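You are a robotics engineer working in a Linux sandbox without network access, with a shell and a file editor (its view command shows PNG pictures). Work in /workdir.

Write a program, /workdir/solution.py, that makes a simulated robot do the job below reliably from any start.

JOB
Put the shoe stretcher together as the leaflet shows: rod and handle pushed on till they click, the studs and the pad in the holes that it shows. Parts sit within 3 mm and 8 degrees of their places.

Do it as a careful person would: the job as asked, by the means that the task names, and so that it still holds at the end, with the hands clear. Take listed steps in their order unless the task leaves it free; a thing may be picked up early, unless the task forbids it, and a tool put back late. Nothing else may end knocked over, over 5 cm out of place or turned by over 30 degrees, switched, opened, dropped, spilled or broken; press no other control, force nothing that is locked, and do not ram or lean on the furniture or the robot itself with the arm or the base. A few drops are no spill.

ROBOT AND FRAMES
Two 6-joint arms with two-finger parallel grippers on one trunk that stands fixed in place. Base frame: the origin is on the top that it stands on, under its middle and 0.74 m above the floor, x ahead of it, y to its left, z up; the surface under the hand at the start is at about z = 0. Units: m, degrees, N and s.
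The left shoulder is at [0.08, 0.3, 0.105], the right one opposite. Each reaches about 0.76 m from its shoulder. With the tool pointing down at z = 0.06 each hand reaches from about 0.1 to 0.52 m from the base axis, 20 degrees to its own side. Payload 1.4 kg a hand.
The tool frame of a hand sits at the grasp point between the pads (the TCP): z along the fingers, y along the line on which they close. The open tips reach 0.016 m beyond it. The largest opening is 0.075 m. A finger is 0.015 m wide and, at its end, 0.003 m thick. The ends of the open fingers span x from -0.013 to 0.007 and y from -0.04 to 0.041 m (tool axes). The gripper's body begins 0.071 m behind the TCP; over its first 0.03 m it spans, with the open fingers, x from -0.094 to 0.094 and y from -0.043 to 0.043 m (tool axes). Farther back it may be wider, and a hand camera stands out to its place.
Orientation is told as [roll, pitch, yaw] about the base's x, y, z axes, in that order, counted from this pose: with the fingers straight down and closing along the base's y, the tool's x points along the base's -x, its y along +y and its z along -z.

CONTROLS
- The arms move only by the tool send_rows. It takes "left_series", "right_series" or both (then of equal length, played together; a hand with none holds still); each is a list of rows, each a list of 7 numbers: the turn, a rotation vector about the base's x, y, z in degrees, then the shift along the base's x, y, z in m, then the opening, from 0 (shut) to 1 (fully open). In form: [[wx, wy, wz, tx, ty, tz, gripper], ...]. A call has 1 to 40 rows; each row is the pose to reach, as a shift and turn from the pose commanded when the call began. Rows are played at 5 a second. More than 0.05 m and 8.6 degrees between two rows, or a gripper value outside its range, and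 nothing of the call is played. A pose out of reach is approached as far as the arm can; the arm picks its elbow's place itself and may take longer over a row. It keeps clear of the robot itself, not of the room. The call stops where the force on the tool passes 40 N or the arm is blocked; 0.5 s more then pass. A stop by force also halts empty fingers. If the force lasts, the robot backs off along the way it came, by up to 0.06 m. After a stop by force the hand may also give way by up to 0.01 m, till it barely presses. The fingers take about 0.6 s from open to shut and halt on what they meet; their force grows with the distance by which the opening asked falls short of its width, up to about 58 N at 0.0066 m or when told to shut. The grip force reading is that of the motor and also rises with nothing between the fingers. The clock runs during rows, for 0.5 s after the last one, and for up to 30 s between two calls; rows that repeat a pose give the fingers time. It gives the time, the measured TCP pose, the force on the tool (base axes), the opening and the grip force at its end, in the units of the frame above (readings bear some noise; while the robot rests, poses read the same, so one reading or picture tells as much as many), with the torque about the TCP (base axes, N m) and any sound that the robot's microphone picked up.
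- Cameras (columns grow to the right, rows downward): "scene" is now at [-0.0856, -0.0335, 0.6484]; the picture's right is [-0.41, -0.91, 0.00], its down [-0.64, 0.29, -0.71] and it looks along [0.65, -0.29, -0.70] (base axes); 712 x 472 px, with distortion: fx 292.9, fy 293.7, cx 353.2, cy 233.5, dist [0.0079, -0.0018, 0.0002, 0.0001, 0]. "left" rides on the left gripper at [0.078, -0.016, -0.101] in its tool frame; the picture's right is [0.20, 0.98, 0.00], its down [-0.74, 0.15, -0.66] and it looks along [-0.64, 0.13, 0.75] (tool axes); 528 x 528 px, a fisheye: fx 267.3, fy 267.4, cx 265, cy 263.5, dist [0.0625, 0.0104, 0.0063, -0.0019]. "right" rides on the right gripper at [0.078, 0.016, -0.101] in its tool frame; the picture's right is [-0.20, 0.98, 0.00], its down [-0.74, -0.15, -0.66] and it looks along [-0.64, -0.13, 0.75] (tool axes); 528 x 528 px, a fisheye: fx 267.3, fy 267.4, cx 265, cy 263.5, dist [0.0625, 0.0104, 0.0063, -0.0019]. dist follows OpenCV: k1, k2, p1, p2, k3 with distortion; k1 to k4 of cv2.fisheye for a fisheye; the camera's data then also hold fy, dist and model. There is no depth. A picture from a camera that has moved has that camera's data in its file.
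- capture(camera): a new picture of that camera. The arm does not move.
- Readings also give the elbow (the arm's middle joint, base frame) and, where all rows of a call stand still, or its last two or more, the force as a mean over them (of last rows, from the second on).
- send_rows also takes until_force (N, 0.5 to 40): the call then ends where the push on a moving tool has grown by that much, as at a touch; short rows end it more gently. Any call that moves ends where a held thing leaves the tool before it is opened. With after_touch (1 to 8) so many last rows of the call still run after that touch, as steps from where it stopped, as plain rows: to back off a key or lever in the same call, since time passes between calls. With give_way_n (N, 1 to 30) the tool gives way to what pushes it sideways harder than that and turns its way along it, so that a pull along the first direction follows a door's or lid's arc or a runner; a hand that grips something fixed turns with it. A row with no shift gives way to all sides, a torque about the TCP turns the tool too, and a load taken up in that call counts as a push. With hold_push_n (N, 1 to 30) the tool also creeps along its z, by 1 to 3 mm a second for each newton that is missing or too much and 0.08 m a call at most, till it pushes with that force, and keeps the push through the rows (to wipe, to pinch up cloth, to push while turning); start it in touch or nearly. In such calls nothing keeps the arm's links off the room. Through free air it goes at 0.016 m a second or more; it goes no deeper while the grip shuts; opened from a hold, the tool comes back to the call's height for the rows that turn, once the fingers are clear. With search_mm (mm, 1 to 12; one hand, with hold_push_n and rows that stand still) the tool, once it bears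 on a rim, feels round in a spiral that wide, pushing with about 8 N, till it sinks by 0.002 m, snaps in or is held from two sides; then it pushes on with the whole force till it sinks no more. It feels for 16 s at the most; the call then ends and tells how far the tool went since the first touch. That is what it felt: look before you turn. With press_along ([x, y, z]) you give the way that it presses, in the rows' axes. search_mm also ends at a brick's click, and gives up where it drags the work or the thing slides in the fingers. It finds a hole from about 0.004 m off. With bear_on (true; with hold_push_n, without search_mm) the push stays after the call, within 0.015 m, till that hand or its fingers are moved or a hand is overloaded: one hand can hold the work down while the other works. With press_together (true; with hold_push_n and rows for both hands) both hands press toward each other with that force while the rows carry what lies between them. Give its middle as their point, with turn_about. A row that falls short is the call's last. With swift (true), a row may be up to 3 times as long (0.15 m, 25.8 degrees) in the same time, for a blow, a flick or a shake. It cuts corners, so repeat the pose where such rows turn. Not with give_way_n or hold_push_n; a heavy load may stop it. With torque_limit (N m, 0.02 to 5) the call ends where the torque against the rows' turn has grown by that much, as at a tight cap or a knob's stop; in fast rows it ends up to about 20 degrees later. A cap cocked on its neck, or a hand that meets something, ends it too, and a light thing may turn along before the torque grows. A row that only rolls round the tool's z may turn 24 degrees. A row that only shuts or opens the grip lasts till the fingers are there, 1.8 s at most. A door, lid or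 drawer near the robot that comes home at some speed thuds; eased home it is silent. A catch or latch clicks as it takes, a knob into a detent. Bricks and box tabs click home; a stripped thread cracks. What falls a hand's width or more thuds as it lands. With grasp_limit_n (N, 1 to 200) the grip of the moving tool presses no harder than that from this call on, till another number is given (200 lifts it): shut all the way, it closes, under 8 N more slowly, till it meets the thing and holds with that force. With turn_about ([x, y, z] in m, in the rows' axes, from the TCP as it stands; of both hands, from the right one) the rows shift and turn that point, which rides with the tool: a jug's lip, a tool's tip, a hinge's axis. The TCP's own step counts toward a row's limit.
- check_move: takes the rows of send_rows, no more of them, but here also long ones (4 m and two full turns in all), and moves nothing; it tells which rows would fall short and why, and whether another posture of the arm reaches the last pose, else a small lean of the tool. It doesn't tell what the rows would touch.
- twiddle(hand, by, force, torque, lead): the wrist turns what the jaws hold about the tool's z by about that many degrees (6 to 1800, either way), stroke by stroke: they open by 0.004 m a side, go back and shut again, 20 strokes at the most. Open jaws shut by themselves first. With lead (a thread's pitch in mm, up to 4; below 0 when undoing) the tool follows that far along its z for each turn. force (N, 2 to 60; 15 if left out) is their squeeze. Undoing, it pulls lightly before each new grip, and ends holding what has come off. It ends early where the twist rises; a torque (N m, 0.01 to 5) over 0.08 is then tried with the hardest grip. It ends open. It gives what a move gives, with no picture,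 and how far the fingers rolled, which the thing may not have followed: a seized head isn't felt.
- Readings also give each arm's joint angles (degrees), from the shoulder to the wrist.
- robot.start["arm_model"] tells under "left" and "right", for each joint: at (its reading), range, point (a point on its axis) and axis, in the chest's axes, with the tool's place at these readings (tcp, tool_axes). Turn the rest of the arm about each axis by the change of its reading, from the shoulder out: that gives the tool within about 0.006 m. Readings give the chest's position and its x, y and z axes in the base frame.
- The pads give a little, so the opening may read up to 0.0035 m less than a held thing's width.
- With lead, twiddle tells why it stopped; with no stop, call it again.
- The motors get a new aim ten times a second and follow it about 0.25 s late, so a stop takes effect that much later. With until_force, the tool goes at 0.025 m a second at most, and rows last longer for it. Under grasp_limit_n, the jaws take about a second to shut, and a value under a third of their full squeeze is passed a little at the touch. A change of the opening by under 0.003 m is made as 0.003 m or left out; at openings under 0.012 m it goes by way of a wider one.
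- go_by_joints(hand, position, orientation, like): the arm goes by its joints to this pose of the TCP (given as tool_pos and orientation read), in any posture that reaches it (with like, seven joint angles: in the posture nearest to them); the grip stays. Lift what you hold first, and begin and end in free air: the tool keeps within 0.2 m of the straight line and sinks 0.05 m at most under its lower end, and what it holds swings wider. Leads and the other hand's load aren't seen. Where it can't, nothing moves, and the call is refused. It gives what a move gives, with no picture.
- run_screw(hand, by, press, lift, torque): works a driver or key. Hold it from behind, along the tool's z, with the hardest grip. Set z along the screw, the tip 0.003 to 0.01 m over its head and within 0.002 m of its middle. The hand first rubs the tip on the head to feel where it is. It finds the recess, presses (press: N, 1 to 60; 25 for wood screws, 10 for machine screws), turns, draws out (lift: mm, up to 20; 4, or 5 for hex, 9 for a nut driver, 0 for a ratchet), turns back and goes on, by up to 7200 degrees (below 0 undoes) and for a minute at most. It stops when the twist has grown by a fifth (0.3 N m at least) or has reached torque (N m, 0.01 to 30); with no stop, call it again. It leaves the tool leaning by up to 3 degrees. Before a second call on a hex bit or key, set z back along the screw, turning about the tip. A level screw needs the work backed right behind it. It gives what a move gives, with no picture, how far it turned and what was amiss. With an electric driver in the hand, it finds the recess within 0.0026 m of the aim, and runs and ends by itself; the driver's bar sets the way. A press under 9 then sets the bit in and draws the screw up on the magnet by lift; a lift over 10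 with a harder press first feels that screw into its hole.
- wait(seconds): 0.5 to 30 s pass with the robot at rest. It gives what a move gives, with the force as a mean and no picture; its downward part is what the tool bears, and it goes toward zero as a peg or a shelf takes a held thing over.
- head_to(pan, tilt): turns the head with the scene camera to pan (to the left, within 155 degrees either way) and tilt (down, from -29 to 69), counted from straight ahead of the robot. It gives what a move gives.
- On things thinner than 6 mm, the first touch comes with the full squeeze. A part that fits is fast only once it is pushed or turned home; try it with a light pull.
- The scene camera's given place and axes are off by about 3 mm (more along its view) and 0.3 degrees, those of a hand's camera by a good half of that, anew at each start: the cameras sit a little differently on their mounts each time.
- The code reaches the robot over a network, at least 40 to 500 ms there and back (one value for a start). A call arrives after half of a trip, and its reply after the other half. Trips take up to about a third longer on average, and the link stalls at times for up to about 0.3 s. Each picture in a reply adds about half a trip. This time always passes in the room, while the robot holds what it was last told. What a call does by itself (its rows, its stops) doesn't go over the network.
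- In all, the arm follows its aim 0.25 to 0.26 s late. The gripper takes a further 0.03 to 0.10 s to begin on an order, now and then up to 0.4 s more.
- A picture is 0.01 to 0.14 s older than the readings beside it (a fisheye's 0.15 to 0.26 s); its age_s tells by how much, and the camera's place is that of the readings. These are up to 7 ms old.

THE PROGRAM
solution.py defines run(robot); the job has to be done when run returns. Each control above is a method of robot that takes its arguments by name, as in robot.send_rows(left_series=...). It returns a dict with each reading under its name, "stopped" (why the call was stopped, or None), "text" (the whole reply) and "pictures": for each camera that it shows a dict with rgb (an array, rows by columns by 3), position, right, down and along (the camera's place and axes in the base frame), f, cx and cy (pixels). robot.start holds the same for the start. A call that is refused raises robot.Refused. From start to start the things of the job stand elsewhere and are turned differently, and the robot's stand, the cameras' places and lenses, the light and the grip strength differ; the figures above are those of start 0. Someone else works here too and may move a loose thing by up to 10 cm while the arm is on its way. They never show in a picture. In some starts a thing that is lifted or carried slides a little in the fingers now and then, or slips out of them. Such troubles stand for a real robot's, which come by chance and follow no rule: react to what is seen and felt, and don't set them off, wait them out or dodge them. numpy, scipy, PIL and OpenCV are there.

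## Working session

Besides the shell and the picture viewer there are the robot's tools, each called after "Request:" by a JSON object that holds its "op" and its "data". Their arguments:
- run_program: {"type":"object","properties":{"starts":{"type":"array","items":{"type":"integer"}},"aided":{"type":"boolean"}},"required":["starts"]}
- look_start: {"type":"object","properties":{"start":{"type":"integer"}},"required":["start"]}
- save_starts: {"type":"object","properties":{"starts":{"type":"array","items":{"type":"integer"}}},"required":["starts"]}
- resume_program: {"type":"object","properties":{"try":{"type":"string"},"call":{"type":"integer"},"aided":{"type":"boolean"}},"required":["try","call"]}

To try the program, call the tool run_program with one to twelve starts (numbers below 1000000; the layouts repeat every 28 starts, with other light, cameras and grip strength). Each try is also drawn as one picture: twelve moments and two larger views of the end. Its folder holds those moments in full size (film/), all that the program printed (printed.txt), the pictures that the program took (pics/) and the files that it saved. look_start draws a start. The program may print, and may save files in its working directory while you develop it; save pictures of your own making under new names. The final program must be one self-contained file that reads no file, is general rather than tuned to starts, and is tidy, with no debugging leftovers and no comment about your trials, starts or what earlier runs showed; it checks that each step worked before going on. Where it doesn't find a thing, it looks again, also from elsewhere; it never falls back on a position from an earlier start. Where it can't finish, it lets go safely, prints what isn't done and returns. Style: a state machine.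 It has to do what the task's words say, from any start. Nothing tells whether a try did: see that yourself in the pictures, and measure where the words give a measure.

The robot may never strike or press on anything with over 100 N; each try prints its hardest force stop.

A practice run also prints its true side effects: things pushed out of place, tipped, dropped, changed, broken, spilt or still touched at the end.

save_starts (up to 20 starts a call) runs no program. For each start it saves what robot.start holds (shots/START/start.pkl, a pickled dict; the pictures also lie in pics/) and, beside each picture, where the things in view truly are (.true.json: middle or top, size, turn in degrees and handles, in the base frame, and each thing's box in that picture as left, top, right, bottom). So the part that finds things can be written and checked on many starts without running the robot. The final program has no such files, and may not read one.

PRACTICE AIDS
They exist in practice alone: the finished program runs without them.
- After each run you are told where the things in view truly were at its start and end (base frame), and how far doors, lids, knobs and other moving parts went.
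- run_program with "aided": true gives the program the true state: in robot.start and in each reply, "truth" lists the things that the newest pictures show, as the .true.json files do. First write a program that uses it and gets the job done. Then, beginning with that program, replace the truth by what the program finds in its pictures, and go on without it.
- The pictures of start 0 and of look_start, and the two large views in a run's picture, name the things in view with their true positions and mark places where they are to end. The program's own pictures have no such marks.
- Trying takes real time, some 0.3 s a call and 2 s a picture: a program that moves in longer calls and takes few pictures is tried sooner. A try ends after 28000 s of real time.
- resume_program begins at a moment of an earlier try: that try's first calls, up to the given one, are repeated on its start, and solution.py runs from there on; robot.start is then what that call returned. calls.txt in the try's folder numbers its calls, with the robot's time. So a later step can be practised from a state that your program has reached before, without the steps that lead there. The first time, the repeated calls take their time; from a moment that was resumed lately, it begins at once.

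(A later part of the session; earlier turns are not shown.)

```bash
cd /workdir; cat src/c2_search.py src/d_motion.py
```

```text
# ---------------------------------------------------------------- searching a picture

def grid(centre, radius, step):
    """Level places within a radius of a centre."""
    line = np.arange(-math.floor(radius / step), math.floor(radius / step) + 1) * step
    offsets = box(line, line, (0,))
    return centre + offsets[np.linalg.norm(offsets, axis=1) <= radius]


def open_view(world, picture, names):
    """1 where the picture may show the named things, 0 where the robot or another known thing is."""
    result = np.ones(picture.raw.shape[:2], np.uint8)
    to_camera = inverse(world.camera_pose(picture))
    for owner, solid, pose in world.placed_solids(picture.camera):
        if owner not in (*names, "board", "rack") and solid.opaque:
            points = carry(to_camera @ pose, solid.outline(inverse(to_camera @ pose)[:3, 3], 0.01)[0])
            points = points[points[:, 2] > 0.2 * np.linalg.norm(points, axis=1)]
            if len(points) > 2:
                cv2.fillConvexPoly(result, cv2.convexHull(np.round(picture.pixels(points)).astype(np.int32)), 0)
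    pixels = np.stack(np.meshgrid(*map(np.arange, picture.size)), -1)
    return (result * picture.shows(pixels, border=0)).astype(np.float32)


def rank_poses(world, picture, free, name, attitudes, places, blur):
    """Tries a thing in each attitude at each place; gives (score, pose) of each attitude's best place.

    The score is the length of outline, in pixels, that has the thing's colour inside and not outside.
    `blur` (m) is how far from the outline the colours are looked at.
    """
    camera = world.camera_pose(picture)
    to_camera, middle = inverse(camera), places.mean(0)
    colours = {solid.colour for solid in SHAPES[name]} - {None, "hole"}
    masks = {colour: (picture.mask(colour) - 0.5) * free for colour in colours}
    result = []
    for attitude in attitudes:
        own = [(name, *entry) for entry in part_solids(name, shift(middle) @ attitude)]
        scores = np.zeros(len(places))
        for _, solid, pose in own:
            if solid.colour in masks and solid.samples:
                spacing = max(solid.radius / 6, 1.5 * MM) / np.linalg.norm(middle - camera[:3, 3])
                points, normals = solid.outline(carry(inverse(pose), camera[:3, 3]), spacing)
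                points, normals = carry(pose, points), normals @ pose[:3, :3].T
                shown = ~world.hidden(points, camera[:3, 3], own, name, solid)
                for side in (-1, 1) if shown.any() else ():
                    probes = (points + side * min(blur, solid.thickness / 2) * normals)[shown]
                    pixels = picture.pixels(carry(to_camera, probes + (places - middle)[:, None]))
                    scores -= side * spacing * picture.focal[0] * sample(masks[solid.colour], pixels).sum(1)
        result.append((scores.max(), shift(places[scores.argmax()]) @ attitude))
    return sorted(result, key=lambda entry: -entry[0])


def find_board(world, picture):
    """The board's rough pose, from a view of the top from above: the greenest area is the mat."""
    step = 0.006
    xs, ys = np.arange(-0.2, 1.0, step), np.arange(-0.9, 0.9, step)
    places = box(xs, ys, (MAT_HEIGHT,)).reshape(len(xs), len(ys), 3)
    pixels = picture.pixels(carry(inverse(world.camera_pose(picture)), places))
    free = sample(open_view(world, picture, ()), pixels) > 0.9
    colours = sample(cv2.medianBlur(picture.raw, 5), pixels)
    green = np.log((colours[..., 1] + 4) / (colours[..., 0] + 4))
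    greenest = free & (green >= np.percentile(green[free], 97.5))
    picture.balance(np.median(colours[greenest], axis=0))
    mat = ((sample(picture.mask("mat"), pixels) - 0.5) * free).astype(np.float32)
    offsets = box(*[np.arange(-60, 61) * step] * 2, (0,)).reshape(121, 121, 3)
    best = (0, None)
    for yaw in np.arange(0, 360, 3) * DEG:
        u, v, _ = np.moveaxis(offsets @ turn(yaw * EZ)[:3, :3], -1, 0)
        template = 2.0 * ((abs(u) < 0.29) & (v > -0.03) & (v < 0.157)) - ((abs(u) < 0.32) & (abs(v) < 0.18))
        template -= 2.0 * (np.hypot((u + 0.144) / 0.076, (v - 0.04) / 0.039) < 1)
        scores = cv2.filter2D(mat, -1, template.astype(np.float32), borderType=cv2.BORDER_CONSTANT) * step ** 2
        if scores.max() > best[0]:
            best = (scores.max(), shift(places.reshape(-1, 3)[scores.argmax()]) @ turn(yaw * EZ))
    return best[1] if best[0] > 0.04 else None


def floor_under(world, point):
    """The point straight below on the rack, the mat or the table."""
    for name, solid in (("rack", SHAPES["rack"][0]), ("board", SHAPES["board"][1])):
        if (np.abs(carry(inverse(world.pose(name)), point)) <= solid.corners.max(0))[:2].all():
            return np.array([*point[:2], MAT_HEIGHT + RACK_HEIGHT * (name == "rack")])
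    return point * [1, 1, 0]


def likely_places(world, picture, free, solid, count):
    """(strength, place) of the patches on and round the board that look most like a solid's colour and size."""
    step, size = 0.003, np.ptp(solid.corners, axis=0).prod() ** (1 / 3)
    us, vs = np.arange(-0.45, 0.45, step), np.arange(-0.33, 0.3, step)
    places = carry(world.pose("board"), box(us, vs, (size / 2,))).reshape(len(us), len(vs), 3)
    pixels = picture.pixels(carry(inverse(world.camera_pose(picture)), places))
    seen = sample(free, pixels) * picture.shows(pixels)
    colour = sample(picture.mask(solid.colour), pixels) * seen

    def mean(spread):
        values, weights = (cv2.GaussianBlur(image, (0, 0), spread / step) for image in (colour, seen))
        return values / np.maximum(weights, 0.5)

    contrast = mean(size / 3) - mean(size)
    peaks = (contrast >= cv2.dilate(contrast, np.ones((int(2 * size / step),) * 2))) & (contrast > 0.08)
    order = np.argsort(-contrast[peaks])[:count]
    return [(strength, floor_under(world, place)) for strength, place in zip(contrast[peaks][order], places[peaks][order])]


# ---------------------------------------------------------------- moving

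OTHER = {"left": "right", "right": "left"}
JOINT_MARGIN = 2 * DEG
ROW_LENGTH, ROW_TURN = 0.035, 6.5 * DEG
TRAVEL_GAP = 0.025
MOST_LEAN = 29 * DEG  # an arm whose joint lies farther off its aim stops as blocked
# A joint sticks anywhere near its aim. Shaking the aim, ever less, leaves the joint in the middle.
SHAKE = np.array([0.6, 1.5, -1.3, 1.2, 1.2, 1.2]) * DEG
FADING = [1, -0.9, 0.8, -0.7, 0.6, -0.52, 0.44, -0.36, 0.28, -0.2, 0.1, 0, 0]


class Trouble(Exception):
    """A step did not go as planned."""


class Obstacles:
    """All that an arm and its load must not touch."""

    def __init__(self, world, side, ignore=(), extra=()):
        self.world, self.side = world, side
        self.load = [(solid, world.relative(name, side)) for name in world.load(side) if name not in ignore
                     for solid in SHAPES[name] if solid.opaque]
        solids = [(solid, np.eye(4)) for solid in FIXTURES] + list(extra)
        solids += [(solid, pose) for name, solid, pose in world.placed_solids()
                   if solid.opaque and name not in (*ignore, side + " arm") and world.root(name) != side]
        self.planes = [solid.planes @ inverse(pose) - [0, 0, 0, solid.margin] for solid, pose in solids]
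        self.probes = [carry(pose, solid.probes) for solid, pose in solids]
        self.margins = [solid.margin for solid, _ in solids]
        self.all_planes = np.vstack(self.planes)
        self.firsts = np.cumsum([0] + [len(planes) for planes in self.planes[:-1]])

    def solids_gap(self, solids, enough):
        """The least distance of the placed solids from the obstacles, or `enough`."""
        centres = np.array([[*carry(pose, solid.centre), 1] for solid, pose in solids])
        least = np.maximum.reduceat(centres @ self.all_planes.T, self.firsts, axis=1)
        least -= np.array([[solid.radius + solid.margin] for solid, _ in solids])
        result = enough
        for i, j in zip(*np.nonzero(least < enough)):
            solid, pose = solids[i]
            planes = self.planes[j] @ pose
            gap = (solid.probes @ planes[:, :3].T + planes[:, 3]).max(1).min() - solid.margin
            if gap < result + solid.radius:
                inner = solid.clearance(carry(inverse(pose), self.probes[j])).min()
                result = min(result, gap, inner - solid.margin - self.margins[j])
        return result

    def gap(self, q, opening, enough=TRAVEL_GAP):
        """The least distance of the arm, its hand and its load from anything, or `enough`."""
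        if joint_room(q).min() < JOINT_MARGIN:
            return -1.0
        hand = self.world.hand_at(self.side, q)
        limbs = arm_solids(self.world.true_chain(self.side, q))
        solids = [(solid, hand @ pose) for solid, pose in hand_solids(self.side, opening) + self.load]
        points = np.vstack([carry(pose, solid.corners) for solid, pose in solids])
        own = min(solid.clearance(carry(inverse(pose), points)).min() for solid, pose in limbs[:2])
        return min(own + 0.01, self.solids_gap(solids + limbs[2:], enough))


def dense(side, corners, length=ROW_LENGTH, angle=ROW_TURN):
    """Joint angles along straight lines from corner to corner, in short steps; without the first corner."""
    path = []
    for start, end in zip(corners, corners[1:]):
        tools = [Chain(side, q).tool for q in np.linspace(start, end, 7)]
        steps = max(max(np.linalg.norm(step[3:]) / length, np.linalg.norm(step[:3]) / angle)
                    for step in map(step_between, tools, tools[1:]))
        path += list(np.linspace(start, end, 2 + int(6 * steps))[1:])
    return path


def find_route(obstacles, start, goal, opening, dice):
    """Corners of a way that leaves all things more room the farther it is from its ends, or None."""
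    side = obstacles.side
    ends = [(Chain(side, q).tool[:3, 3], obstacles.gap(q, opening) - 1.5 * MM) for q in (start, goal)]

    def is_free(corners):
        path = dense(side, corners, 0.015, 5 * DEG)[:-1]
        for i in sorted(range(len(path)), key=lambda i: i % 5):
            place = Chain(side, path[i]).tool[:3, 3]
            need = min(TRAVEL_GAP, *(gap + 0.2 * np.linalg.norm(place - end) for end, gap in ends))
            if obstacles.gap(path[i], opening, need) < need:
                return False
        return True

    def raised(q, angle):
        return q - angle * np.eye(6)[1]

    if is_free([start, goal]):
        return [start, goal]
    for first, last in ((3, 3), (6, 6), (12, 12), (0, 15), (15, 0), (22, 22)):
        corners = [start, raised(start, first * DEG), raised(goal, last * DEG), goal]
        if is_free(corners):
            return corners
    reached = [[start]], [[goal]]
    for attempt in range(600):
        near, far = reached[attempt % 2], reached[1 - attempt % 2]
        way = near[dice.integers(len(near))]
        corner = way[-1] + dice.normal(0, 18 * DEG, 6) * dice.uniform(0.2, 1.3)
        corner += dice.uniform(0, 0.4) * (far[0][0] - way[-1])
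        if obstacles.gap(corner, opening) >= TRAVEL_GAP and is_free([way[-1], corner]):
            near.append(way + [corner])
            for rest in sorted(far, key=lambda other: len(other) + np.abs(other[-1] - corner).sum())[:2]:
                if is_free([corner, rest[-1]]):
                    corners = near[-1] + rest[::-1]
                    return corners[::-1] if attempt % 2 else corners
    return None


def lean_for(world, side, q, force, point):
    """By how much an arm that stays at q has to be aimed past it to exert `force` at `point`."""
    return world.true_chain(side, q).torques(force, point) / STIFFNESS


def bearable(q, lean):
    return np.abs(lean).max() <= MOST_LEAN and joint_room(q + lean).min() > 0


class Rig:
    """The robot's controls, in terms of the world model.

    aim: the joint angles at which an arm would rest if it touched nothing. lean: by how much it is
    aimed past them to exert a force. width: the opening that tells that a hand still holds its load.
    """

    def __init__(self, robot):
        self.robot, self.world = robot, World(robot.start)
        self.aim = dict(self.world.joints)
        self.lean = {side: np.zeros(6) for side in SIDES}
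        self.asked_opening = {side: MAX_OPENING for side in SIDES}
        self.width = {side: 0.0 for side in SIDES}
        self.shakes = {side: 0 for side in SIDES}
        self.clicks = 0
        self.dice = np.random.default_rng(0)

    def call(self, control, **arguments):
        try:
            reply = getattr(self.robot, control)(**arguments)
        except self.robot.Refused as refusal:
            raise Trouble(f"{control} was refused: {refusal}") from None
        if "left_tool_pos" in reply:
            self.world.take_readings(reply)
        self.clicks += any(word in str(reply.get("heard")) for word in ("snap", "click"))
        return reply

    def dropper(self):
        """The hand whose fingers have shut on nothing since they took hold, or None."""
        return next((side for side in SIDES if self.world.opening[side] < self.width[side] - 3 * MM), None)

    def rows(self, side, path):
        start = Chain(side, self.aim[side] + self.lean[side]).tool
        grip = float(np.clip(self.asked_opening[side] / MAX_OPENING, 0, 1))
        steps = [step_between(start, Chain(side, q + self.lean[side]).tool) for q in path]
        return [[*map(float, step[:3] / DEG), *map(float, step[3:]), grip] for step in steps]

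    def play(self, paths):
        """Plays paths of joint angles for one arm or both; they follow on the arms' present aims."""
        count = max(map(len, paths.values()))
        paths = {side: list(path) + [path[-1]] * (count - len(path)) for side, path in paths.items()}
        size = 40 if max(np.ptp(path, axis=0).max() for path in paths.values()) < 50 * DEG else 22
        stopped = self.call("send_rows", **{side + "_series": self.rows(side, path[:size])
                                            for side, path in paths.items()})["stopped"]
        for side, path in paths.items():
            self.aim[side] = self.world.joints[side] - self.lean[side] if stopped else path[:size][-1]
        # A fork that the toe block leaves also counts as a grip that is lost; that is no reason to stop.
        if self.dropper() or (stopped and "left the tool" not in stopped):
            for side in paths if stopped else ():
                self.aim[side], self.lean[side] = self.world.joints[side], np.zeros(6)
            raise Trouble(f"a move was {stopped}" if stopped else "a part has left the fingers")
        if stopped:
            row = int(re.search(r"row (\d+)", stopped).group(1)) - 1
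            self.play({side: dense(side, [self.aim[side], path[row]], 0.012, 2 * DEG) + path[row:] for side, path in paths.items()})
        elif count > size:
            self.play({side: path[size:] for side, path in paths.items()})

    def set_opening(self, side, opening):
        self.asked_opening[side], self.width[side] = opening, 0.0
        self.play({side: [self.aim[side]] * 5})

    def exert(self, leans):
        """Changes the arms' leans little by little."""
        rest = {side: self.aim[side] for side in leans}
        count = 2 + int(max(np.abs(leans[side] - self.lean[side]).max() for side in leans) / (2 * DEG))
        ramp = [*np.linspace(0, 1, count)[1:], 1]
        self.play({side: [rest[side] + k * (leans[side] - self.lean[side]) for k in ramp] for side in leans})
        self.aim.update(rest)
        self.lean.update(leans)

    def relax(self, sides=SIDES):
        leaning = [side for side in sides if self.lean[side].any()]
        if leaning:
            self.exert({side: np.zeros(6) for side in leaning})
        for side in leaning:
            self.world.loosen_arm(side, 0.3)

    def joints_for(self, side, tool):
        q = self.world.joints_for(side, tool)
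        if joint_room(q).min() < JOINT_MARGIN / 2:
            raise Trouble(f"the {side} hand can't reach its goal")
        return q

    def travel(self, side, goal):
        """Goes round all things to the joint angles `goal`."""
        opening = self.world.opening[side] if self.width[side] else max(self.world.opening[side], self.asked_opening[side])
        corners = find_route(Obstacles(self.world, side), self.world.joints[side], goal, opening, self.dice)
        if corners is None:
            raise Trouble(f"no free way for the {side} hand")
        self.shakes[side] = 0
        self.play({side: dense(side, [self.aim[side]] + corners[1:]) + [goal] * 3})

    def line(self, side, tool, step=0.012):
        """The path along which the hand goes straight from its aim to a pose."""
        start = self.world.hand_at(side, self.aim[side])
        way = step_between(start, tool)
        count = 1 + int(max(np.linalg.norm(way[:3]) / (4 * DEG), np.linalg.norm(way[3:]) / step))
        return [self.joints_for(side, nudged(start, way * (i + 1) / count)) for i in range(count)]

    def move(self, side, tool, step=0.012):
        path = self.line(side, tool, step)
        self.play({side: path + path[-1:] * 2})

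    def settle(self, side, tool, strength=1.0):
        """Goes straight to a pose, shakes the joints into place and learns how far they rest off their aims."""
        path = self.line(side, tool)
        self.shakes[side] = 1 if len(path) > 2 else self.shakes[side] + 1
        self.play({side: path + [path[-1] + k * strength * SHAKE for k in FADING]})
        self.aim[side] = self.aim[side] + (self.world.joints[side] - self.aim[side]) * max(1 / self.shakes[side], 0.33)

    def glide(self, side, tool, step=1.5 * MM, strength=0.8):
        """Goes slowly straight to a pose; the shaking keeps the joints from sticking and parts from jamming."""
        path = self.line(side, tool, step)
        shaken = [q + (-1) ** (len(path) - i) * strength * SHAKE for i, q in enumerate(path)]
        self.play({side: shaken + [path[-1] + k * strength * SHAKE for k in FADING[2:]]})

    def capture(self, camera):
        picture = Picture(camera, self.call("capture", camera=camera)["pictures"][camera])
        if camera in SIDES:
            self.world.learn_mount(picture)
        if self.world.is_known("board"):
            self.world.balance(picture)
        return picture
```

```bash
cd /workdir; cat src/e_plan.py src/e2_eyes.py
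```

```text
# ---------------------------------------------------------------- planning

HOVER = 0.06  # the hand comes straight along its fingers from this far off
LIFT = 0.025
SHORT = 4 * MM  # the fingers need room beside a stud until it is this near its seat
FORK_OPENING = 0.056
LEAST_GAP = 0.5 * MM
REGRIP_COST = 3.0
HAND_CORNERS = box((0.09, -0.09), (-0.03, 0.03), (-0.07,))
STAGES = [(0.13, 0.03), (0.13, 0.1), (0.19, 0.02), (0.19, 0.07), (0.25, 0.05), (0.19, 0.115), (0.07, 0.11), (0.0, 0.11)]


def backed_off(tool, distance):
    return tool @ shift(0, 0, -distance)


def raised(tool, height):
    return shift(0, 0, height) @ tool


def awkwardness(world, side, tools):
    """The cost of tool poses: for a leaning hand, joints near their limits and a stretched elbow."""
    room = joint_room(world.rough_joints(side, tools))
    cost = (np.maximum(1 - room / (12 * DEG), 0) ** 2).sum(-1) + 2 * np.maximum(1 - room[..., 2] / (45 * DEG), 0)
    cost += (np.arccos(np.clip(-tools[..., 2, 2], -1, 1)) / (55 * DEG)) ** 2 + (tools[..., 2, 1] / 0.5) ** 2
    lowest = tools[..., 2, 3] + (tools[..., 2, :3] @ HAND_CORNERS.T).min(-1)
    return np.where((room.min(-1) > JOINT_MARGIN) & (lowest > -0.01), cost, np.inf)


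def tightness(obstacles, tools, opening, room=4 * MM):
    """The cost of the least gap that the hand leaves in any of the poses."""
    gap = room
    for tool in tools:
        gap = obstacles.gap(obstacles.world.joints_for(obstacles.side, tool), opening, gap)
        if gap < LEAST_GAP:
            return math.inf
    return 0.5 * (1 - gap / room)


def cheapest(costs, extra_cost):
    """The (cost, index) that is least once extra_cost(index), which is slow and never below 0, is added."""
    best = (math.inf, None)
    for index in np.argsort(costs):
        if costs[index] >= best[0]:
            break
        best = min(best, (costs[index] + extra_cost(index), index), key=lambda entry: entry[0])
    return best


def holding_force(toe, push):
    """What the fork exerts against a push: along its fingers, so that the mat's friction takes a share."""
    return 0.8 * push * toe[:3, 0] - max(10, 4 + 0.55 * push) * EZ


def plan_fork(world, side):
    """The tool's pose in the toe block's frame at which the fingers stand like a fork before its nose."""
    toe, obstacles = world.pose("toe"), Obstacles(world, side, (OTHER[side], OTHER[side] + " arm"))
    options = list(itertools.product(np.arange(-65, 66, 5) * DEG, (0, 1)))
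    forks = np.array([shift(-0.139, 0, TIP_HALF_WIDTH * math.sin(abs(pitch)) - 0.020) @ turn(pitch * EY) @ FINGERS_DOWN
                      @ turn(flip * math.pi * EZ) @ shift(0, 0, -TIP_LENGTH) for pitch, flip in options])
    tools = np.stack([toe @ forks, backed_off(toe @ forks, HOVER)], axis=1)
    costs = awkwardness(world, side, tools).max(1) + [((pitch + 45 * DEG) / (22 * DEG)) ** 2 + flip for pitch, flip in options]

    def extra_cost(index):
        q = world.joints_for(side, tools[index, 0])
        firm = bearable(q, lean_for(world, side, q, holding_force(toe, 30), carry(tools[index, 0], TIP_LENGTH * EZ)))
        return tightness(obstacles, tools[index], MAX_OPENING) + 3 * (not firm)

    index = cheapest(costs, extra_cost)[1]
    return None if index is None else forks[index]


def plan_view(world, side, point, shunned=()):
    """(cost, joint angles) for a good look at a point, from elsewhere than the `shunned` camera places."""
    outward = heading(point - SHOULDER[side])
    options = list(itertools.product(np.arange(-60, 61, 20) * DEG, np.arange(0, 61, 15) * DEG, (0.12, 0.17, 0.24, 0.32)))
    tools = np.array([backed_off(shift(point) @ turn((outward + yaw) * EZ) @ turn(-pitch * EY) @ FINGERS_DOWN, distance)
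                      for yaw, pitch, distance in options])
    eyes = (tools @ world.hand_camera(side))[:, :3, 3]
    costs = awkwardness(world, side, tools) + [0.3 * yaw ** 2 + 8 * distance for yaw, _, distance in options]
    for place in shunned:
        costs += 3 * (np.linalg.norm(eyes - place, axis=1) < 0.08)
    obstacles = Obstacles(world, side)
    blinds = [entry for entry in world.placed_solids() if entry[0] in ("leaflet", OTHER[side], OTHER[side] + " arm")]

    def extra_cost(index):
        free = obstacles.gap(world.joints_for(side, tools[index]), MAX_OPENING, 0.035) >= 0.035
        return 0 if free and not world.hidden(point[None], eyes[index], blinds)[0] else math.inf

    cost, index = cheapest(costs, extra_cost)
    return cost, None if index is None else world.joints_for(side, tools[index])


class Leg:
    """One carry of a part: the hand, the grip, the twin that is gripped, and where the part goes.

    goal: its pose on the mat in the board's frame or, if it `mounts`, its twin at the seat.
    """

    def __init__(self, side, grip, twin, goal, mounts):
        self.side, self.grip, self.twin, self.goal, self.mounts = side, grip, twin, goal, mounts


class Table:
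    """The costs of holding a part in each of some poses, by each hand and grip.

    They begin as lower bounds; the slow check for room is made only where it matters.
    """

    def __init__(self, world, poses, holds, sweep, extra_cost):
        self.poses, self.holds, self.sweep, self.extra_cost = np.array(poses), holds, sweep, extra_cost
        grips = np.array([grip.tool for _, grip in holds])
        self.costs = np.full((len(poses), len(holds)), np.inf)
        self.checked = np.zeros(self.costs.shape, bool)
        for side in SIDES:
            own = np.array([hand == side for hand, _ in holds])
            for row, pose in zip(self.costs, self.poses):
                row[own] = np.max([awkwardness(world, side, tools) for tools in sweep(pose @ grips[own])], axis=0)

    def check(self, place, hold):
        """Makes a cost exact; tells whether it was so already."""
        if self.checked[place, hold]:
            return True
        side, grip = self.holds[hold]
        self.costs[place, hold] += self.extra_cost(side, grip, self.sweep(self.poses[place] @ grip.tool))
        self.checked[place, hold] = True
        return False


class Planner:
    """Finds the cheapest way of a part to its seat, with stops on the mat to take it anew if need be."""

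    def __init__(self, world, name, engaged=False):
        self.world, self.name, self.part = world, name, PARTS[name]
        self.forks = {side: plan_fork(world, OTHER[side]) if self.part.on_rod else None for side in SIDES}
        self.obstacles = {side: Obstacles(world, side, (name, OTHER[side], OTHER[side] + " arm"), self.holder_solids(side))
                          for side in SIDES}
        self.seat = world.pose("toe") @ self.part.seat
        self.holds = list(itertools.product(SIDES, self.part.grips))
        self.efforts = np.array([grip.cost for _, grip in self.holds])
        self.mount = Table(world, [self.seat @ twin for twin in self.part.twins], self.holds, self.mount_sweep, self.mount_cost)
        self.mount.costs[:, [not grip.mounts or (self.part.on_rod and self.forks[side] is None)
                             for side, grip in self.holds]] = np.inf
        self.pick = self.mount if engaged else self.top_table([world.pose(name) @ twin for twin in self.part.twins])
        self.stage = None

    def holder_solids(self, side):
        if self.forks[side] is None:
            return []
        tool = self.world.pose("toe") @ self.forks[side]
        chain = self.world.true_chain(OTHER[side], self.world.joints_for(OTHER[side], tool))
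        return [(solid, tool @ pose) for solid, pose in hand_solids(OTHER[side], FORK_OPENING)] + arm_solids(chain)

    def top_table(self, poses):
        return Table(self.world, poses, self.holds, lambda tool: [tool, raised(tool, LIFT), backed_off(tool, HOVER)],
                     lambda side, grip, tools: tightness(self.obstacles[side], tools, grip.opening(0.016)))

    def mount_sweep(self, tool):
        axis = self.seat[:3, 0]
        return [shift(axis * SHORT * (not self.part.on_rod)) @ tool, shift(axis * (self.part.entry + 0.012)) @ tool,
                backed_off(tool, 0.04)]

    def mount_cost(self, side, grip, tools):
        q = self.world.joints_for(side, tools[0])
        lean = lean_for(self.world, side, q, -self.seat[:3, 0], self.seat[:3, 3])
        share = next((share for share in (1, 0.9, 0.8, 0.7) if bearable(q, share * self.part.push * lean)), -math.inf)
        return 8 * (1 - share) + (tightness(self.obstacles[side], tools, grip.opening(0.008)) if share > 0 else 0)

    def stages(self):
        """Poses on the mat in which the part has room."""
        board, rests = self.world.pose("board"), self.part.rests
        upright = (self.world.pose(self.name) @ inverse(rests[0]))[2, 2] > 0.9
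        poses = [board @ shift(*place, 0) @ turn(yaw * DEG * EZ) @ rest for place in STAGES
                 for yaw in range(0, 360, 15) for rest in (rests[:1] if upright else rests)]
        return [pose for pose in poses
                if self.obstacles["left"].solids_gap(part_solids(self.name, raised(pose, 7 * MM)), 6 * MM) >= 6 * MM]

    def chain(self, stops):
        """The cheapest way with so many stops, by the present costs: (cost, [(table, place, hold), ...])."""
        onward = [self.mount.costs.min(0) + self.efforts]
        for _ in range(stops):
            resting = (self.stage.costs + onward[-1]).min(1, keepdims=True) + REGRIP_COST
            onward.append((self.stage.costs + resting).min(0) + self.efforts)
        totals = self.pick.costs + onward.pop()
        place, hold = np.unravel_index(totals.argmin(), totals.shape)
        entries = [(self.pick, place, hold)]
        while onward:
            leaving = self.stage.costs + onward.pop()
            place = (self.stage.costs[:, hold] + leaving.min(1)).argmin()
            entries += [(self.stage, place, hold), (self.stage, place, leaving[place].argmin())]
            hold = entries[-1][2]
        return totals.min(), entries + [(self.mount, self.mount.costs[:, hold].argmin(), hold)]

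    def first_leg(self):
        """The first Leg of the cheapest way, or None."""
        self.cost, self.entries = math.inf, None
        for stops in range(1 if self.pick is self.mount else 4):
            if self.cost < (stops + 0.5) * REGRIP_COST:
                break
            if stops == 1:
                self.stage = self.top_table(self.stages())
            while True:
                cost, entries = self.chain(stops)
                if cost >= self.cost:
                    break
                if all([table.check(place, hold) for table, place, hold in entries]):
                    self.cost, self.entries = cost, entries
        if self.entries is None:
            return None
        (_, twin, hold), (table, place, _) = self.entries[:2]
        mounts = table is self.mount
        goal = self.part.twins[place] if mounts else inverse(self.world.pose("board")) @ table.poses[place]
        return Leg(*self.holds[hold], self.part.twins[twin], goal, mounts)


# ---------------------------------------------------------------- looking

REACHES = (40, 24, 14, 8, 4, 2.5, 2.5)
SLID = spread([0, 0, 1], [1, 1, 0])  # a thing on a level top may shift and turn a little
PUSHED = spread([0, 0, 8], [10, 10, 0])
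SLIPPED = spread([3, 8, 3], [4, 0.5, 4])  # in the fingers
LYING = spread([1.5, 1.5, 6], [3, 3, 0.7])


class Eyes:
    """Takes pictures and keeps the world model true to them. lost: things that are not where they were."""

    def __init__(self, rig):
        self.rig, self.world = rig, rig.world
        self.lost = set()
        self.picture, self.matches = None, {}

    def fit(self, fresh=(), start=None):
        """Fits all known things. A load is fitted only while `fresh`: it shows the same in every picture."""
        world, camera = self.world, self.picture.camera
        names = [body.name for body in world.known()]
        passive = [member for name in self.lost if world.is_known(name) for member in world.family(name)]
        if camera in SIDES:
            passive += [name for name in world.load(camera) if name not in fresh]
            names += [camera] * (not world.load(camera) and not self.rig.lean[camera].any())
        return world.fit(self.picture, names, REACHES, passive, start)

    def total(self, matches, name):
        return sum((matches[member] for member in self.world.family(name)), Match())

    def look(self, camera, fresh=()):
        """Corrects the model by a new picture; tells whether the picture could be matched."""
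        world = self.world
        self.picture = self.rig.capture(camera)
        prior = world.snapshot()
        self.matches = self.fit(fresh)
        if self.matches["board"].share < 0.75:
            self.try_other_starts(prior, fresh)
        if not self.matches["board"].confirms():
            world.restore(prior)
            self.matches = {name: Match() for name in self.matches}
            return False
        for name in ("toe", "rack", *PARTS):
            if world.is_known(name) and world.bodies[name].parent != "toe":
                prior = self.follow(name, prior, fresh)
        return True

    def try_other_starts(self, prior, fresh):
        """A camera's place may be too far off for the search for edges to take hold at once."""
        world = self.world
        best = world.snapshot()
        for _ in range(10):
            world.restore(prior)
            start = self.rig.dice.multivariate_normal(np.zeros(len(world.cov)), world.cov, check_valid="ignore")
            matches = self.fit(fresh, start)
            if sum(matches.values(), Match()).agreed > sum(self.matches.values(), Match()).agreed:
                self.matches, best = matches, world.snapshot()
                if matches["board"].share > 0.85:
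                    break
        world.restore(best)

    def follow(self, name, prior, fresh):
        """Tries whether a thing that matches badly has moved a little, else counts it lost. Gives the prior to go on with."""
        world, match = self.world, self.total(self.matches, name)
        held = world.root(name) in SIDES
        if name not in self.lost and match.telling >= 15 and match.share < (0.9 if held else 0.7):
            best = world.snapshot()
            world.restore(prior)
            world.loosen(name, SLIPPED if held else PUSHED)
            loosened = world.snapshot()
            matches = self.fit((*fresh, name))
            trial = self.total(matches, name)
            if trial.confirms() and trial.agreed > 1.15 * match.agreed + 5:
                self.matches, match, prior = matches, trial, loosened
            else:
                world.restore(best)
        if match.refutes() and name != "rack":
            self.lost.add(name)
        elif match.confirms() and match.share > 0.8:
            self.lost.discard(name)
        return prior

    def patches(self, name, count=3):
        """The places where the last picture may show a thing, likeliest first."""
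        free = open_view(self.world, self.picture, (name, *self.lost))
        return likely_places(self.world, self.picture, free, SHAPES[name][PARTS[name].key if name in PARTS else 0], count)

    def search(self, name):
        """Searches the last picture for a thing that lies on a level top; tells whether it was found for sure."""
        world, solid = self.world, SHAPES[name][0]
        rests = PARTS[name].rests if name in PARTS else [lying(name, np.eye(4))]
        free = open_view(world, self.picture, (name, *self.lost))
        turns = np.arange(0, 2 * math.pi, np.clip(solid.thickness / solid.radius / 4, 3 * DEG, 15 * DEG))
        guesses = []
        for _, place in self.patches(name):
            places = grid(place, 0.012 + solid.thickness / 3, 0.0025)
            attitudes = [turn(angle * EZ) @ rest for rest in rests for angle in turns]
            guesses += rank_poses(world, self.picture, free, name, attitudes, places, 0.003)
        poses = []
        for _, pose in sorted(guesses, key=lambda entry: -entry[0]):
            if len(poses) < 10 and all(unlike(name, pose, other) for other in poses):
                poses.append(pose)
        prior, trials = world.snapshot(), []
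        for pose in poses:
            world.place(name, "board", inverse(world.pose("board")) @ pose, LYING if name in PARTS else 2 * SLID)
            match = sum(world.fit(self.picture, world.family(name), REACHES[2:]).values(), Match())
            trials.append((2 * match.agreed - match.telling, match, world.pose(name), world.snapshot()))
            world.restore(prior)
        if not trials:
            return False
        score, match, pose, state = max(trials, key=lambda trial: trial[0])
        rivals = [trial[0] for trial in trials if unlike(name, pose, trial[2])]
        if not match.confirms() or match.share < 0.7 or score < 1.15 * max(rivals, default=0):
            return False
        world.restore(state)
        self.lost.discard(name)
        return True


def unlike(name, pose, other):
    """Whether two poses of a thing differ by more than a fit can make up for."""
    key = SHAPES[name][0].centre
    if np.linalg.norm(carry(pose, key) - carry(other, key)) > 0.012:
        return True
    if name == "spacer":
        return abs(pose[:3, 0] @ other[:3, 0]) < math.cos(25 * DEG)
    askew = angle_between(pose[:3, 0], other[:3, 0]) > 25 * DEG
    return askew or (name == "heel" and angle_between(pose[:3, 2], other[:3, 2]) > 25 * DEG)
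```

```bash
cd /workdir; cat src/f_job.py
```

```text
# ---------------------------------------------------------------- the job

ON_RACK = {"rod": shift(-0.086, -0.009, 0.0237), "spacer": shift(0.115, -0.009, 0.0262),
           "handle": shift(0.222, 0.015, 0.0252), "pad": shift(-0.2353, 0.03, 0.0237) @ UP,
           "stud1": shift(-0.1644, -0.03, 0.0237) @ UP, "stud2": shift(-0.2124, -0.03, 0.0237) @ UP,
           "stud3": shift(-0.2604, -0.03, 0.0237) @ UP}
PARKED = {"left": np.array([60, -15, 95, 75, 0, 0]) * DEG, "right": np.array([-60, -15, 95, 75, 0, 0]) * DEG}
LOOKOUTS = [(0.24, 0.06), (0.08, 0.06), (0.15, -0.1), (-0.1, -0.1), (-0.2, 0.08), (0.15, -0.22), (-0.1, -0.22)]
BEFORE_MOUTH, PROBE = 3.5 * MM, 7 * MM
TRIES = np.array([(0, 0), (0, 1.2), (0, -1.2), (1.2, 0), (-1.2, 0), (0, 2.4), (0, -2.4), (1.6, 1.6), (-1.6, -1.6),
                  (-1.6, 1.6), (1.6, -1.6)]) * MM  # where a mouth is felt for, beside where it is seen
HOME = 2 * MM
MOST_SETBACKS = 10


class State(enum.Enum):
    """Each state is named after the method of Job that does its work and gives the next state."""

    SURVEY = "survey"
    CHOOSE = "choose"
    FIND = "find"
    PLAN = "plan"
    MAKE_ROOM = "make_room"
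    TAKE = "take"
    PUT_DOWN = "put_down"
    LINE_UP = "line_up"
    ENGAGE = "engage"
    SEAT = "seat"
    LET_GO = "let_go"
    CHECK = "check"
    RECOVER = "recover"
    FINISH = "finish"
    GIVE_UP = "give_up"
    DONE = "done"


class Job:
    """name: the part in work. leg: its present carry. holder: the hand that backs the toe block."""

    def __init__(self, robot):
        self.rig = Rig(robot)
        self.world, self.eyes = self.rig.world, Eyes(self.rig)
        self.home, self.clicked = set(), set()
        self.name = self.leg = self.holder = self.fork = self.problem = None
        self.misses = 0
        self.setbacks = collections.Counter()

    def run(self):
        state = State.SURVEY
        while state is not State.DONE:
            state = self.step(state)

    def step(self, state):
        try:
            return getattr(self, state.value)()
        except Trouble as trouble:
            self.problem = str(trouble)
            self.setbacks[self.name] += 1
            return State.RECOVER if self.setbacks[self.name] < MOST_SETBACKS else State.GIVE_UP

    # -- what the states share

    def look(self, side, *needed, fresh=()):
        self.eyes.look(side, fresh)
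        for name in needed:
            if name in self.eyes.lost:
                raise Trouble(f"the {name} is not where it was")

    def seat_pose(self, name):
        return self.world.pose("toe") @ PARTS[name].seat

    def off_seat(self, name):
        """Where a part's mouth is, as seen from its seat: x is how far it has yet to go."""
        return carry(inverse(self.seat_pose(name)), self.world.pose(name)[:3, 3])

    def is_engaged(self, name):
        off, askew = self.off_seat(name), angle_between(self.world.pose(name)[:3, 0], self.seat_pose(name)[:3, 0])
        return -0.01 < off[0] < PARTS[name].entry - 4 * MM and np.linalg.norm(off[1:]) < 4 * MM and askew < 12 * DEG

    def goal(self, distance, aside=(0, 0)):
        """The hand's pose that holds the part a distance before its seat."""
        pose = self.seat_pose(self.name) @ shift(distance, *aside) @ self.leg.goal
        return pose @ inverse(self.world.relative(self.name, self.leg.side))

    def approach(self, side, target, tool, tolerance):
        """Brings the open hand to the pose `tool` in a thing's frame, looking at the thing on the way."""
        rig, world = self.rig, self.world
        planned = world.pose(target) @ tool
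        rig.travel(side, rig.joints_for(side, backed_off(planned, HOVER)))
        self.look(side, target)
        if not self.eyes.total(self.eyes.matches, target).confirms():
            self.eyes.lost.add(target)
        for distance in (0.035, 0.018, 0, 0, 0, 0, 0):
            goal = world.pose(target) @ tool
            if target in self.eyes.lost or np.linalg.norm(goal[:3, 3] - planned[:3, 3]) > 0.02:
                raise Trouble(f"the {target} is not where it was")
            if (np.abs(carry(inverse(goal), world.pose(side)[:3, 3])) < tolerance).all():
                return
            rig.settle(side, backed_off(goal, distance), 1.0 if distance else 0.7)
            self.look(side)
        if np.linalg.norm(carry(inverse(goal), world.pose(side)[:3, 3])) > 4 * MM:
            raise Trouble(f"the {side} hand doesn't get to the {target}")

    def view(self, point, shunned=()):
        """Looks at a point with the hand that can do so best; tells whether one can."""
        plans = [(*plan_view(self.world, side, point, shunned), side) for side in SIDES
                 if side != self.holder and not self.world.load(side)]
        cost, joints, side = min(plans, key=lambda plan: plan[0], default=(math.inf, None, None))
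        if joints is not None:
            self.rig.travel(side, joints)
            self.look(side)
        return joints is not None

    def withdraw(self, side, opening, distance=0.04):
        self.rig.set_opening(side, opening)
        self.rig.move(side, backed_off(self.world.pose(side), distance))

    def hold_toe(self, side, fork):
        """Stands a hand's fingers before the toe block's nose, unless they stand there already."""
        rig, world = self.rig, self.world
        if self.holder == side and np.linalg.norm(carry(inverse(self.fork), world.relative(side, "toe")[:3, 3])) < 0.02:
            return
        self.leave_toe()
        rig.set_opening(side, MAX_OPENING)
        self.approach(side, "toe", fork, 2.5 * MM)
        self.holder, self.fork = side, fork
        rig.set_opening(side, FORK_OPENING)
        rig.glide(side, world.pose("toe") @ shift(0.006, 0, 0) @ fork)
        world.loosen("toe", 2 * SLID)
        self.look(side, "toe")

    def leave_toe(self):
        side, self.holder = self.holder, None
        if side:
            self.rig.relax([side])
            self.rig.set_opening(side, MAX_OPENING)
            self.rig.move(side, raised(backed_off(self.world.pose(side), 0.05), 0.02))
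            self.world.loosen("toe", SLID)

    def park(self, side):
        if side == self.holder:
            self.leave_toe()
        if np.abs(self.world.joints[side] - PARKED[side]).max() > 8 * DEG:
            self.rig.travel(side, PARKED[side])

    def holder_lean(self, push):
        side, world = self.holder, self.world
        tips = carry(world.pose(side), TIP_LENGTH * EZ)
        return {side: lean_for(world, side, world.joints[side], holding_force(world.pose("toe"), push), tips)}

    def push(self, side, part):
        """Pushes the part home, ever harder until it clicks, with the other hand against the toe block."""
        rig, world = self.rig, self.world
        clicks, seat = rig.clicks, self.seat_pose(self.name)
        lean = lean_for(world, side, world.joints[side], -seat[:3, 0], seat[:3, 3])
        for force in np.linspace(0, part.push, 1 + math.ceil(part.push / 3))[1:]:
            leans = {side: force * lean, **(self.holder_lean(force) if part.on_rod else {})}
            if (part.clicks and rig.clicks > clicks) or not all(bearable(world.joints[s], leans[s]) for s in leans):
                break
            rig.exert(leans)
        rig.relax()

    def lay(self, name):
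        """Tells the model that a part has left the fingers for a level top."""
        self.world.attach(name, "board")
        self.world.loosen(name, LYING)

    # -- the states

    def survey(self):
        """Finds the board with what is on it and learns how each hand's camera truly looks."""
        rig, world, eyes = self.rig, self.world, self.eyes
        picture = rig.capture("scene")
        board = find_board(world, picture)
        for pan in (-40, 0, 40, -80, 80):
            if board is None:
                rig.call("head_to", pan=pan, tilt=50)
                picture = rig.capture("scene")
                board = find_board(world, picture)
        if board is None:
            self.problem = "the board is nowhere to be seen"
            return State.GIVE_UP
        world.place("board", None, board, spread([0, 0, 3], [10, 10, 0]))
        world.balance(picture)
        world.place("rack", "board", shift(0, -0.09, 0), 2 * SLID)
        world.place("toe", "board", shift(-0.068, 0.04, 0.024), 3 * SLID)
        for name, pose in ON_RACK.items():
            world.place(name, "rack", pose, spread(0.7, [1, 0.5, 0.4]))
        world.fit(picture, ["board", "rack", "toe"])
        board = world.pose("board")
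        attitudes = [turn(EZ * (heading(board[:3, 0]) + yaw * DEG)) for yaw in range(-12, 13, 3)]
        ranked = rank_poses(world, picture, open_view(world, picture, ()), "leaflet", attitudes,
                            grid(carry(board, [0, 0.3, -MAT_HEIGHT]), 0.08, 0.008), 0.012)
        world.place("leaflet", None, ranked[0][1], spread([0, 0, 2], [6, 6, 0]))
        eyes.lost.add("heel")
        eyes.look("scene")
        for side in reversed(SIDES):
            joints = plan_view(world, side, carry(world.pose("toe"), [-0.06, 0, 0]))[1]
            if joints is not None:
                rig.travel(side, joints)
                self.look(side)
            self.park(side)
        return State.CHOOSE

    def choose(self):
        """Takes up the first step of the leaflet that isn't done."""
        self.name, self.leg = next((name for name in PARTS if name not in self.home), None), None
        if self.eyes.lost & {"toe", "heel", self.name}:
            return State.FIND
        return State.PLAN if self.name else State.FINISH

    def find(self):
        """Looks for a lost thing: where the scene camera suggests, where it was, then all round."""
        world, eyes = self.world, self.eyes
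        name = next(name for name in ("toe", "heel", self.name) if name in eyes.lost)
        places = [floor_under(world, world.pose(name)[:3, 3])] if world.is_known(name) else []
        eyes.look("scene")
        hints = eyes.patches(name, 2)
        places = [place for _, place in hints[:1]] + places + [place for _, place in hints[1:]]
        shunned = []
        for place in places + [carry(world.pose("board"), [*spot, 0]) for spot in LOOKOUTS] + places:
            if self.view(place, shunned):
                if name not in eyes.lost or eyes.search(name):
                    return State.CHOOSE
                shunned.append(world.camera_pose(eyes.picture)[:3, 3])
        for side in SIDES:
            self.park(side)
        raise Trouble(f"the {name} is nowhere to be seen")

    def plan(self):
        world, name = self.world, self.name
        engaged = self.is_engaged(name)
        planner = Planner(world, name, engaged)
        self.leg = planner.first_leg()
        if self.leg is None:
            self.problem = f"the {name} is out of reach"
            return State.GIVE_UP
        self.leg.fork = planner.forks[self.leg.side]
        body = world.bodies[name]
        if engaged:
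            body.local = PARTS[name].seat @ shift(self.off_seat(name)[0], 0, 0) @ self.leg.goal
        else:
            body.local = body.local @ self.leg.twin
        return State.MAKE_ROOM

    def make_room(self):
        """Has the other hand back the toe block if the part goes on the rod, else keep away."""
        side, other = self.leg.side, OTHER[self.leg.side]
        if self.holder == side:
            self.leave_toe()
        if self.leg.mounts and PARTS[self.name].on_rod:
            if self.holder != other:
                self.park(side)
            self.hold_toe(other, self.leg.fork)
        elif self.holder != other or not PARTS[self.name].on_rod:
            self.park(other)
        return State.TAKE

    def take(self):
        rig, world, name, side, grip = self.rig, self.world, self.name, self.leg.side, self.leg.grip
        engaged = self.is_engaged(name)
        rig.set_opening(side, grip.opening(0.018))
        self.approach(side, name, grip.tool, np.array([1.8, 1.8, 1.3]) * MM)
        rig.set_opening(side, 0)
        if not -3.5 * MM < world.opening[side] - grip.width < 0.6 * MM:
            raise Trouble(f"the fingers did not close on the {name}")
        rig.width[side] = world.opening[side]
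        world.attach(name, side)
        world.loosen(name, spread([4, 0.7, 4], [0.4, 2, 0.4]))
        closing = grip.tool[:3, 1]
        world.constrain(name, side, lambda pose: np.array([carry(pose, grip.point)[1] / (0.2 * MM),
                                                           *(pose[[0, 2], :3] @ closing) / (0.5 * DEG)]))
        self.misses = 0
        if engaged:
            return State.SEAT
        rig.move(side, raised(world.pose(side), 0.03), 0.008)
        world.loosen("rack", SLID)
        world.loosen(name, spread(0.5, 0.2))
        self.look(side, name, fresh=[name])
        return State.LINE_UP if self.leg.mounts else State.PUT_DOWN

    def put_down(self):
        """Sets the part on the mat, to take it anew."""
        rig, world, name, side = self.rig, self.world, self.name, self.leg.side

        def goal(height):
            return raised(world.pose("board") @ self.leg.goal @ inverse(world.relative(name, side)), height)

        rig.travel(side, rig.joints_for(side, goal(LIFT)))
        self.look(side, name)
        rig.settle(side, goal(6 * MM))
        self.look(side, name)
        rig.glide(side, goal(-1.5 * MM))
        rig.set_opening(side, self.leg.grip.opening(0.018))
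        world.place(name, "board", shift(*(world.relative(name, "board") - self.leg.goal)[:2, 3], 0) @ self.leg.goal, LYING)
        rig.move(side, backed_off(world.pose(side), HOVER))
        self.look(side)
        return State.CHOOSE

    def line_up(self):
        """Brings the part's mouth before the place where it goes on, by sight."""
        rig, name, side, part = self.rig, self.name, self.leg.side, PARTS[self.name]
        aside = TRIES[self.misses]
        if np.linalg.norm(self.off_seat(name) - part.entry * EX) > 0.015:
            rig.travel(side, rig.joints_for(side, raised(self.goal(part.entry + 0.015), 0.015)))
            self.look(side, name, "toe")
            rig.settle(side, self.goal(part.entry + 0.01, aside))
            self.look(side, name, "toe")
        if part.on_rod and not rig.lean[self.holder].any():
            rig.exert(self.holder_lean(0))
        for tolerance in np.array([0.6, 0.7, 0.8, 1.0, 1.2]) * MM:
            rig.settle(side, self.goal(part.entry + BEFORE_MOUTH, aside))
            self.look(side, name, "toe")
            if np.linalg.norm(self.off_seat(name)[1:] - aside) < tolerance:
                break
        return State.ENGAGE

    def engage(self):
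        """Feels for the mouth: the part gets a few millimetres on only where it fits."""
        rig, world, name, side, part = self.rig, self.world, self.name, self.leg.side, PARTS[self.name]
        rig.glide(side, self.goal(part.entry - PROBE, TRIES[self.misses]))
        world.loosen("toe", SLID * [1, 1, 1, 3, 1, 1])
        self.look(side, name, "toe")
        if self.is_engaged(name):
            return State.SEAT
        self.misses += 1
        if self.misses == len(TRIES):
            self.misses = 0
            raise Trouble(f"the {name} doesn't go on")
        return State.LINE_UP

    def seat(self):
        """Slides the part along to its seat and pushes it home."""
        rig, world, name, side, part = self.rig, self.world, self.name, self.leg.side, PARTS[self.name]
        clicks, left = rig.clicks, self.off_seat(name)[0]
        if part.on_rod and not rig.lean[self.holder].any():
            rig.exert(self.holder_lean(0))
        for distance in np.linspace(left, 0, 2 + int(max(left, 0) / 0.04))[1:]:
            rig.glide(side, self.goal(distance), 2 * MM)
            world.loosen("toe", SLID * [1, 1, 1, 3, 1, 1])
            self.look(side, name, "toe")
        if not (part.clicks and rig.clicks > clicks):
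            self.push(side, part)
        if rig.clicks > clicks:
            self.clicked.add(name)
        world.loosen("toe", SLID * [1, 1, 2, 4, 2, 1])
        self.look(side)
        return State.LET_GO

    def let_go(self):
        world, name, part = self.world, self.name, PARTS[self.name]
        self.rig.relax()
        left = 0 if name in self.clicked else max(self.off_seat(name)[0], 0)
        play = np.abs(part.seat[:3, 0]) * (0 if name in self.clicked else 3) + 0.2
        world.place(name, "toe", part.seat @ shift(left, 0, 0) @ self.leg.goal, spread([2, 0.2, 0.2], play))
        self.withdraw(self.leg.side, self.leg.grip.opening(0.008))
        world.loosen("toe", SLID)
        return State.CHECK

    def check(self):
        """A part is home if it is seen at its seat and, where it has to, has clicked."""
        name = self.name
        self.look(self.leg.side, "toe")
        if self.eyes.matches[name].refutes():
            self.lay(name)
            self.eyes.lost.add(name)
            raise Trouble(f"the {name} is not on its seat")
        if self.off_seat(name)[0] > HOME or (PARTS[name].clicks and name not in self.clicked):
            raise Trouble(f"the {name} has not gone home")
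        self.home.add(name)
        return State.CHOOSE

    def recover(self):
        """Gets both hands free and clear after a setback."""
        rig, world = self.rig, self.world
        rig.relax()
        for side in SIDES:
            for name in world.load(side):
                if side != rig.dropper() and name not in self.eyes.lost and self.setbacks[name] % 3:
                    return State.PUT_DOWN if not self.leg.mounts else State.SEAT if self.is_engaged(name) else State.LINE_UP
                self.lay(name)
                self.eyes.lost.add(name)
            if side != self.holder and Obstacles(world, side).gap(world.joints[side], MAX_OPENING, 0.01) < 0.01:
                self.withdraw(side, min(max(world.opening[side], rig.width[side]) + 0.016, MAX_OPENING))
            elif side != self.holder and rig.asked_opening[side] == 0:
                rig.set_opening(side, MAX_OPENING)
        return State.CHOOSE if world.is_known("leaflet") else State.SURVEY

    def finish(self):
        """Clears the hands and measures once more where the parts sit."""
        self.leave_toe()
        for side in SIDES:
            self.park(side)
        print("The shoe stretcher is put together.")
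        return State.DONE

    def give_up(self):
        print(f"Not done: {', '.join(name for name in PARTS if name not in self.home)} ({self.problem}).")
        return State.DONE


def run(robot):
    Job(robot).run()
```

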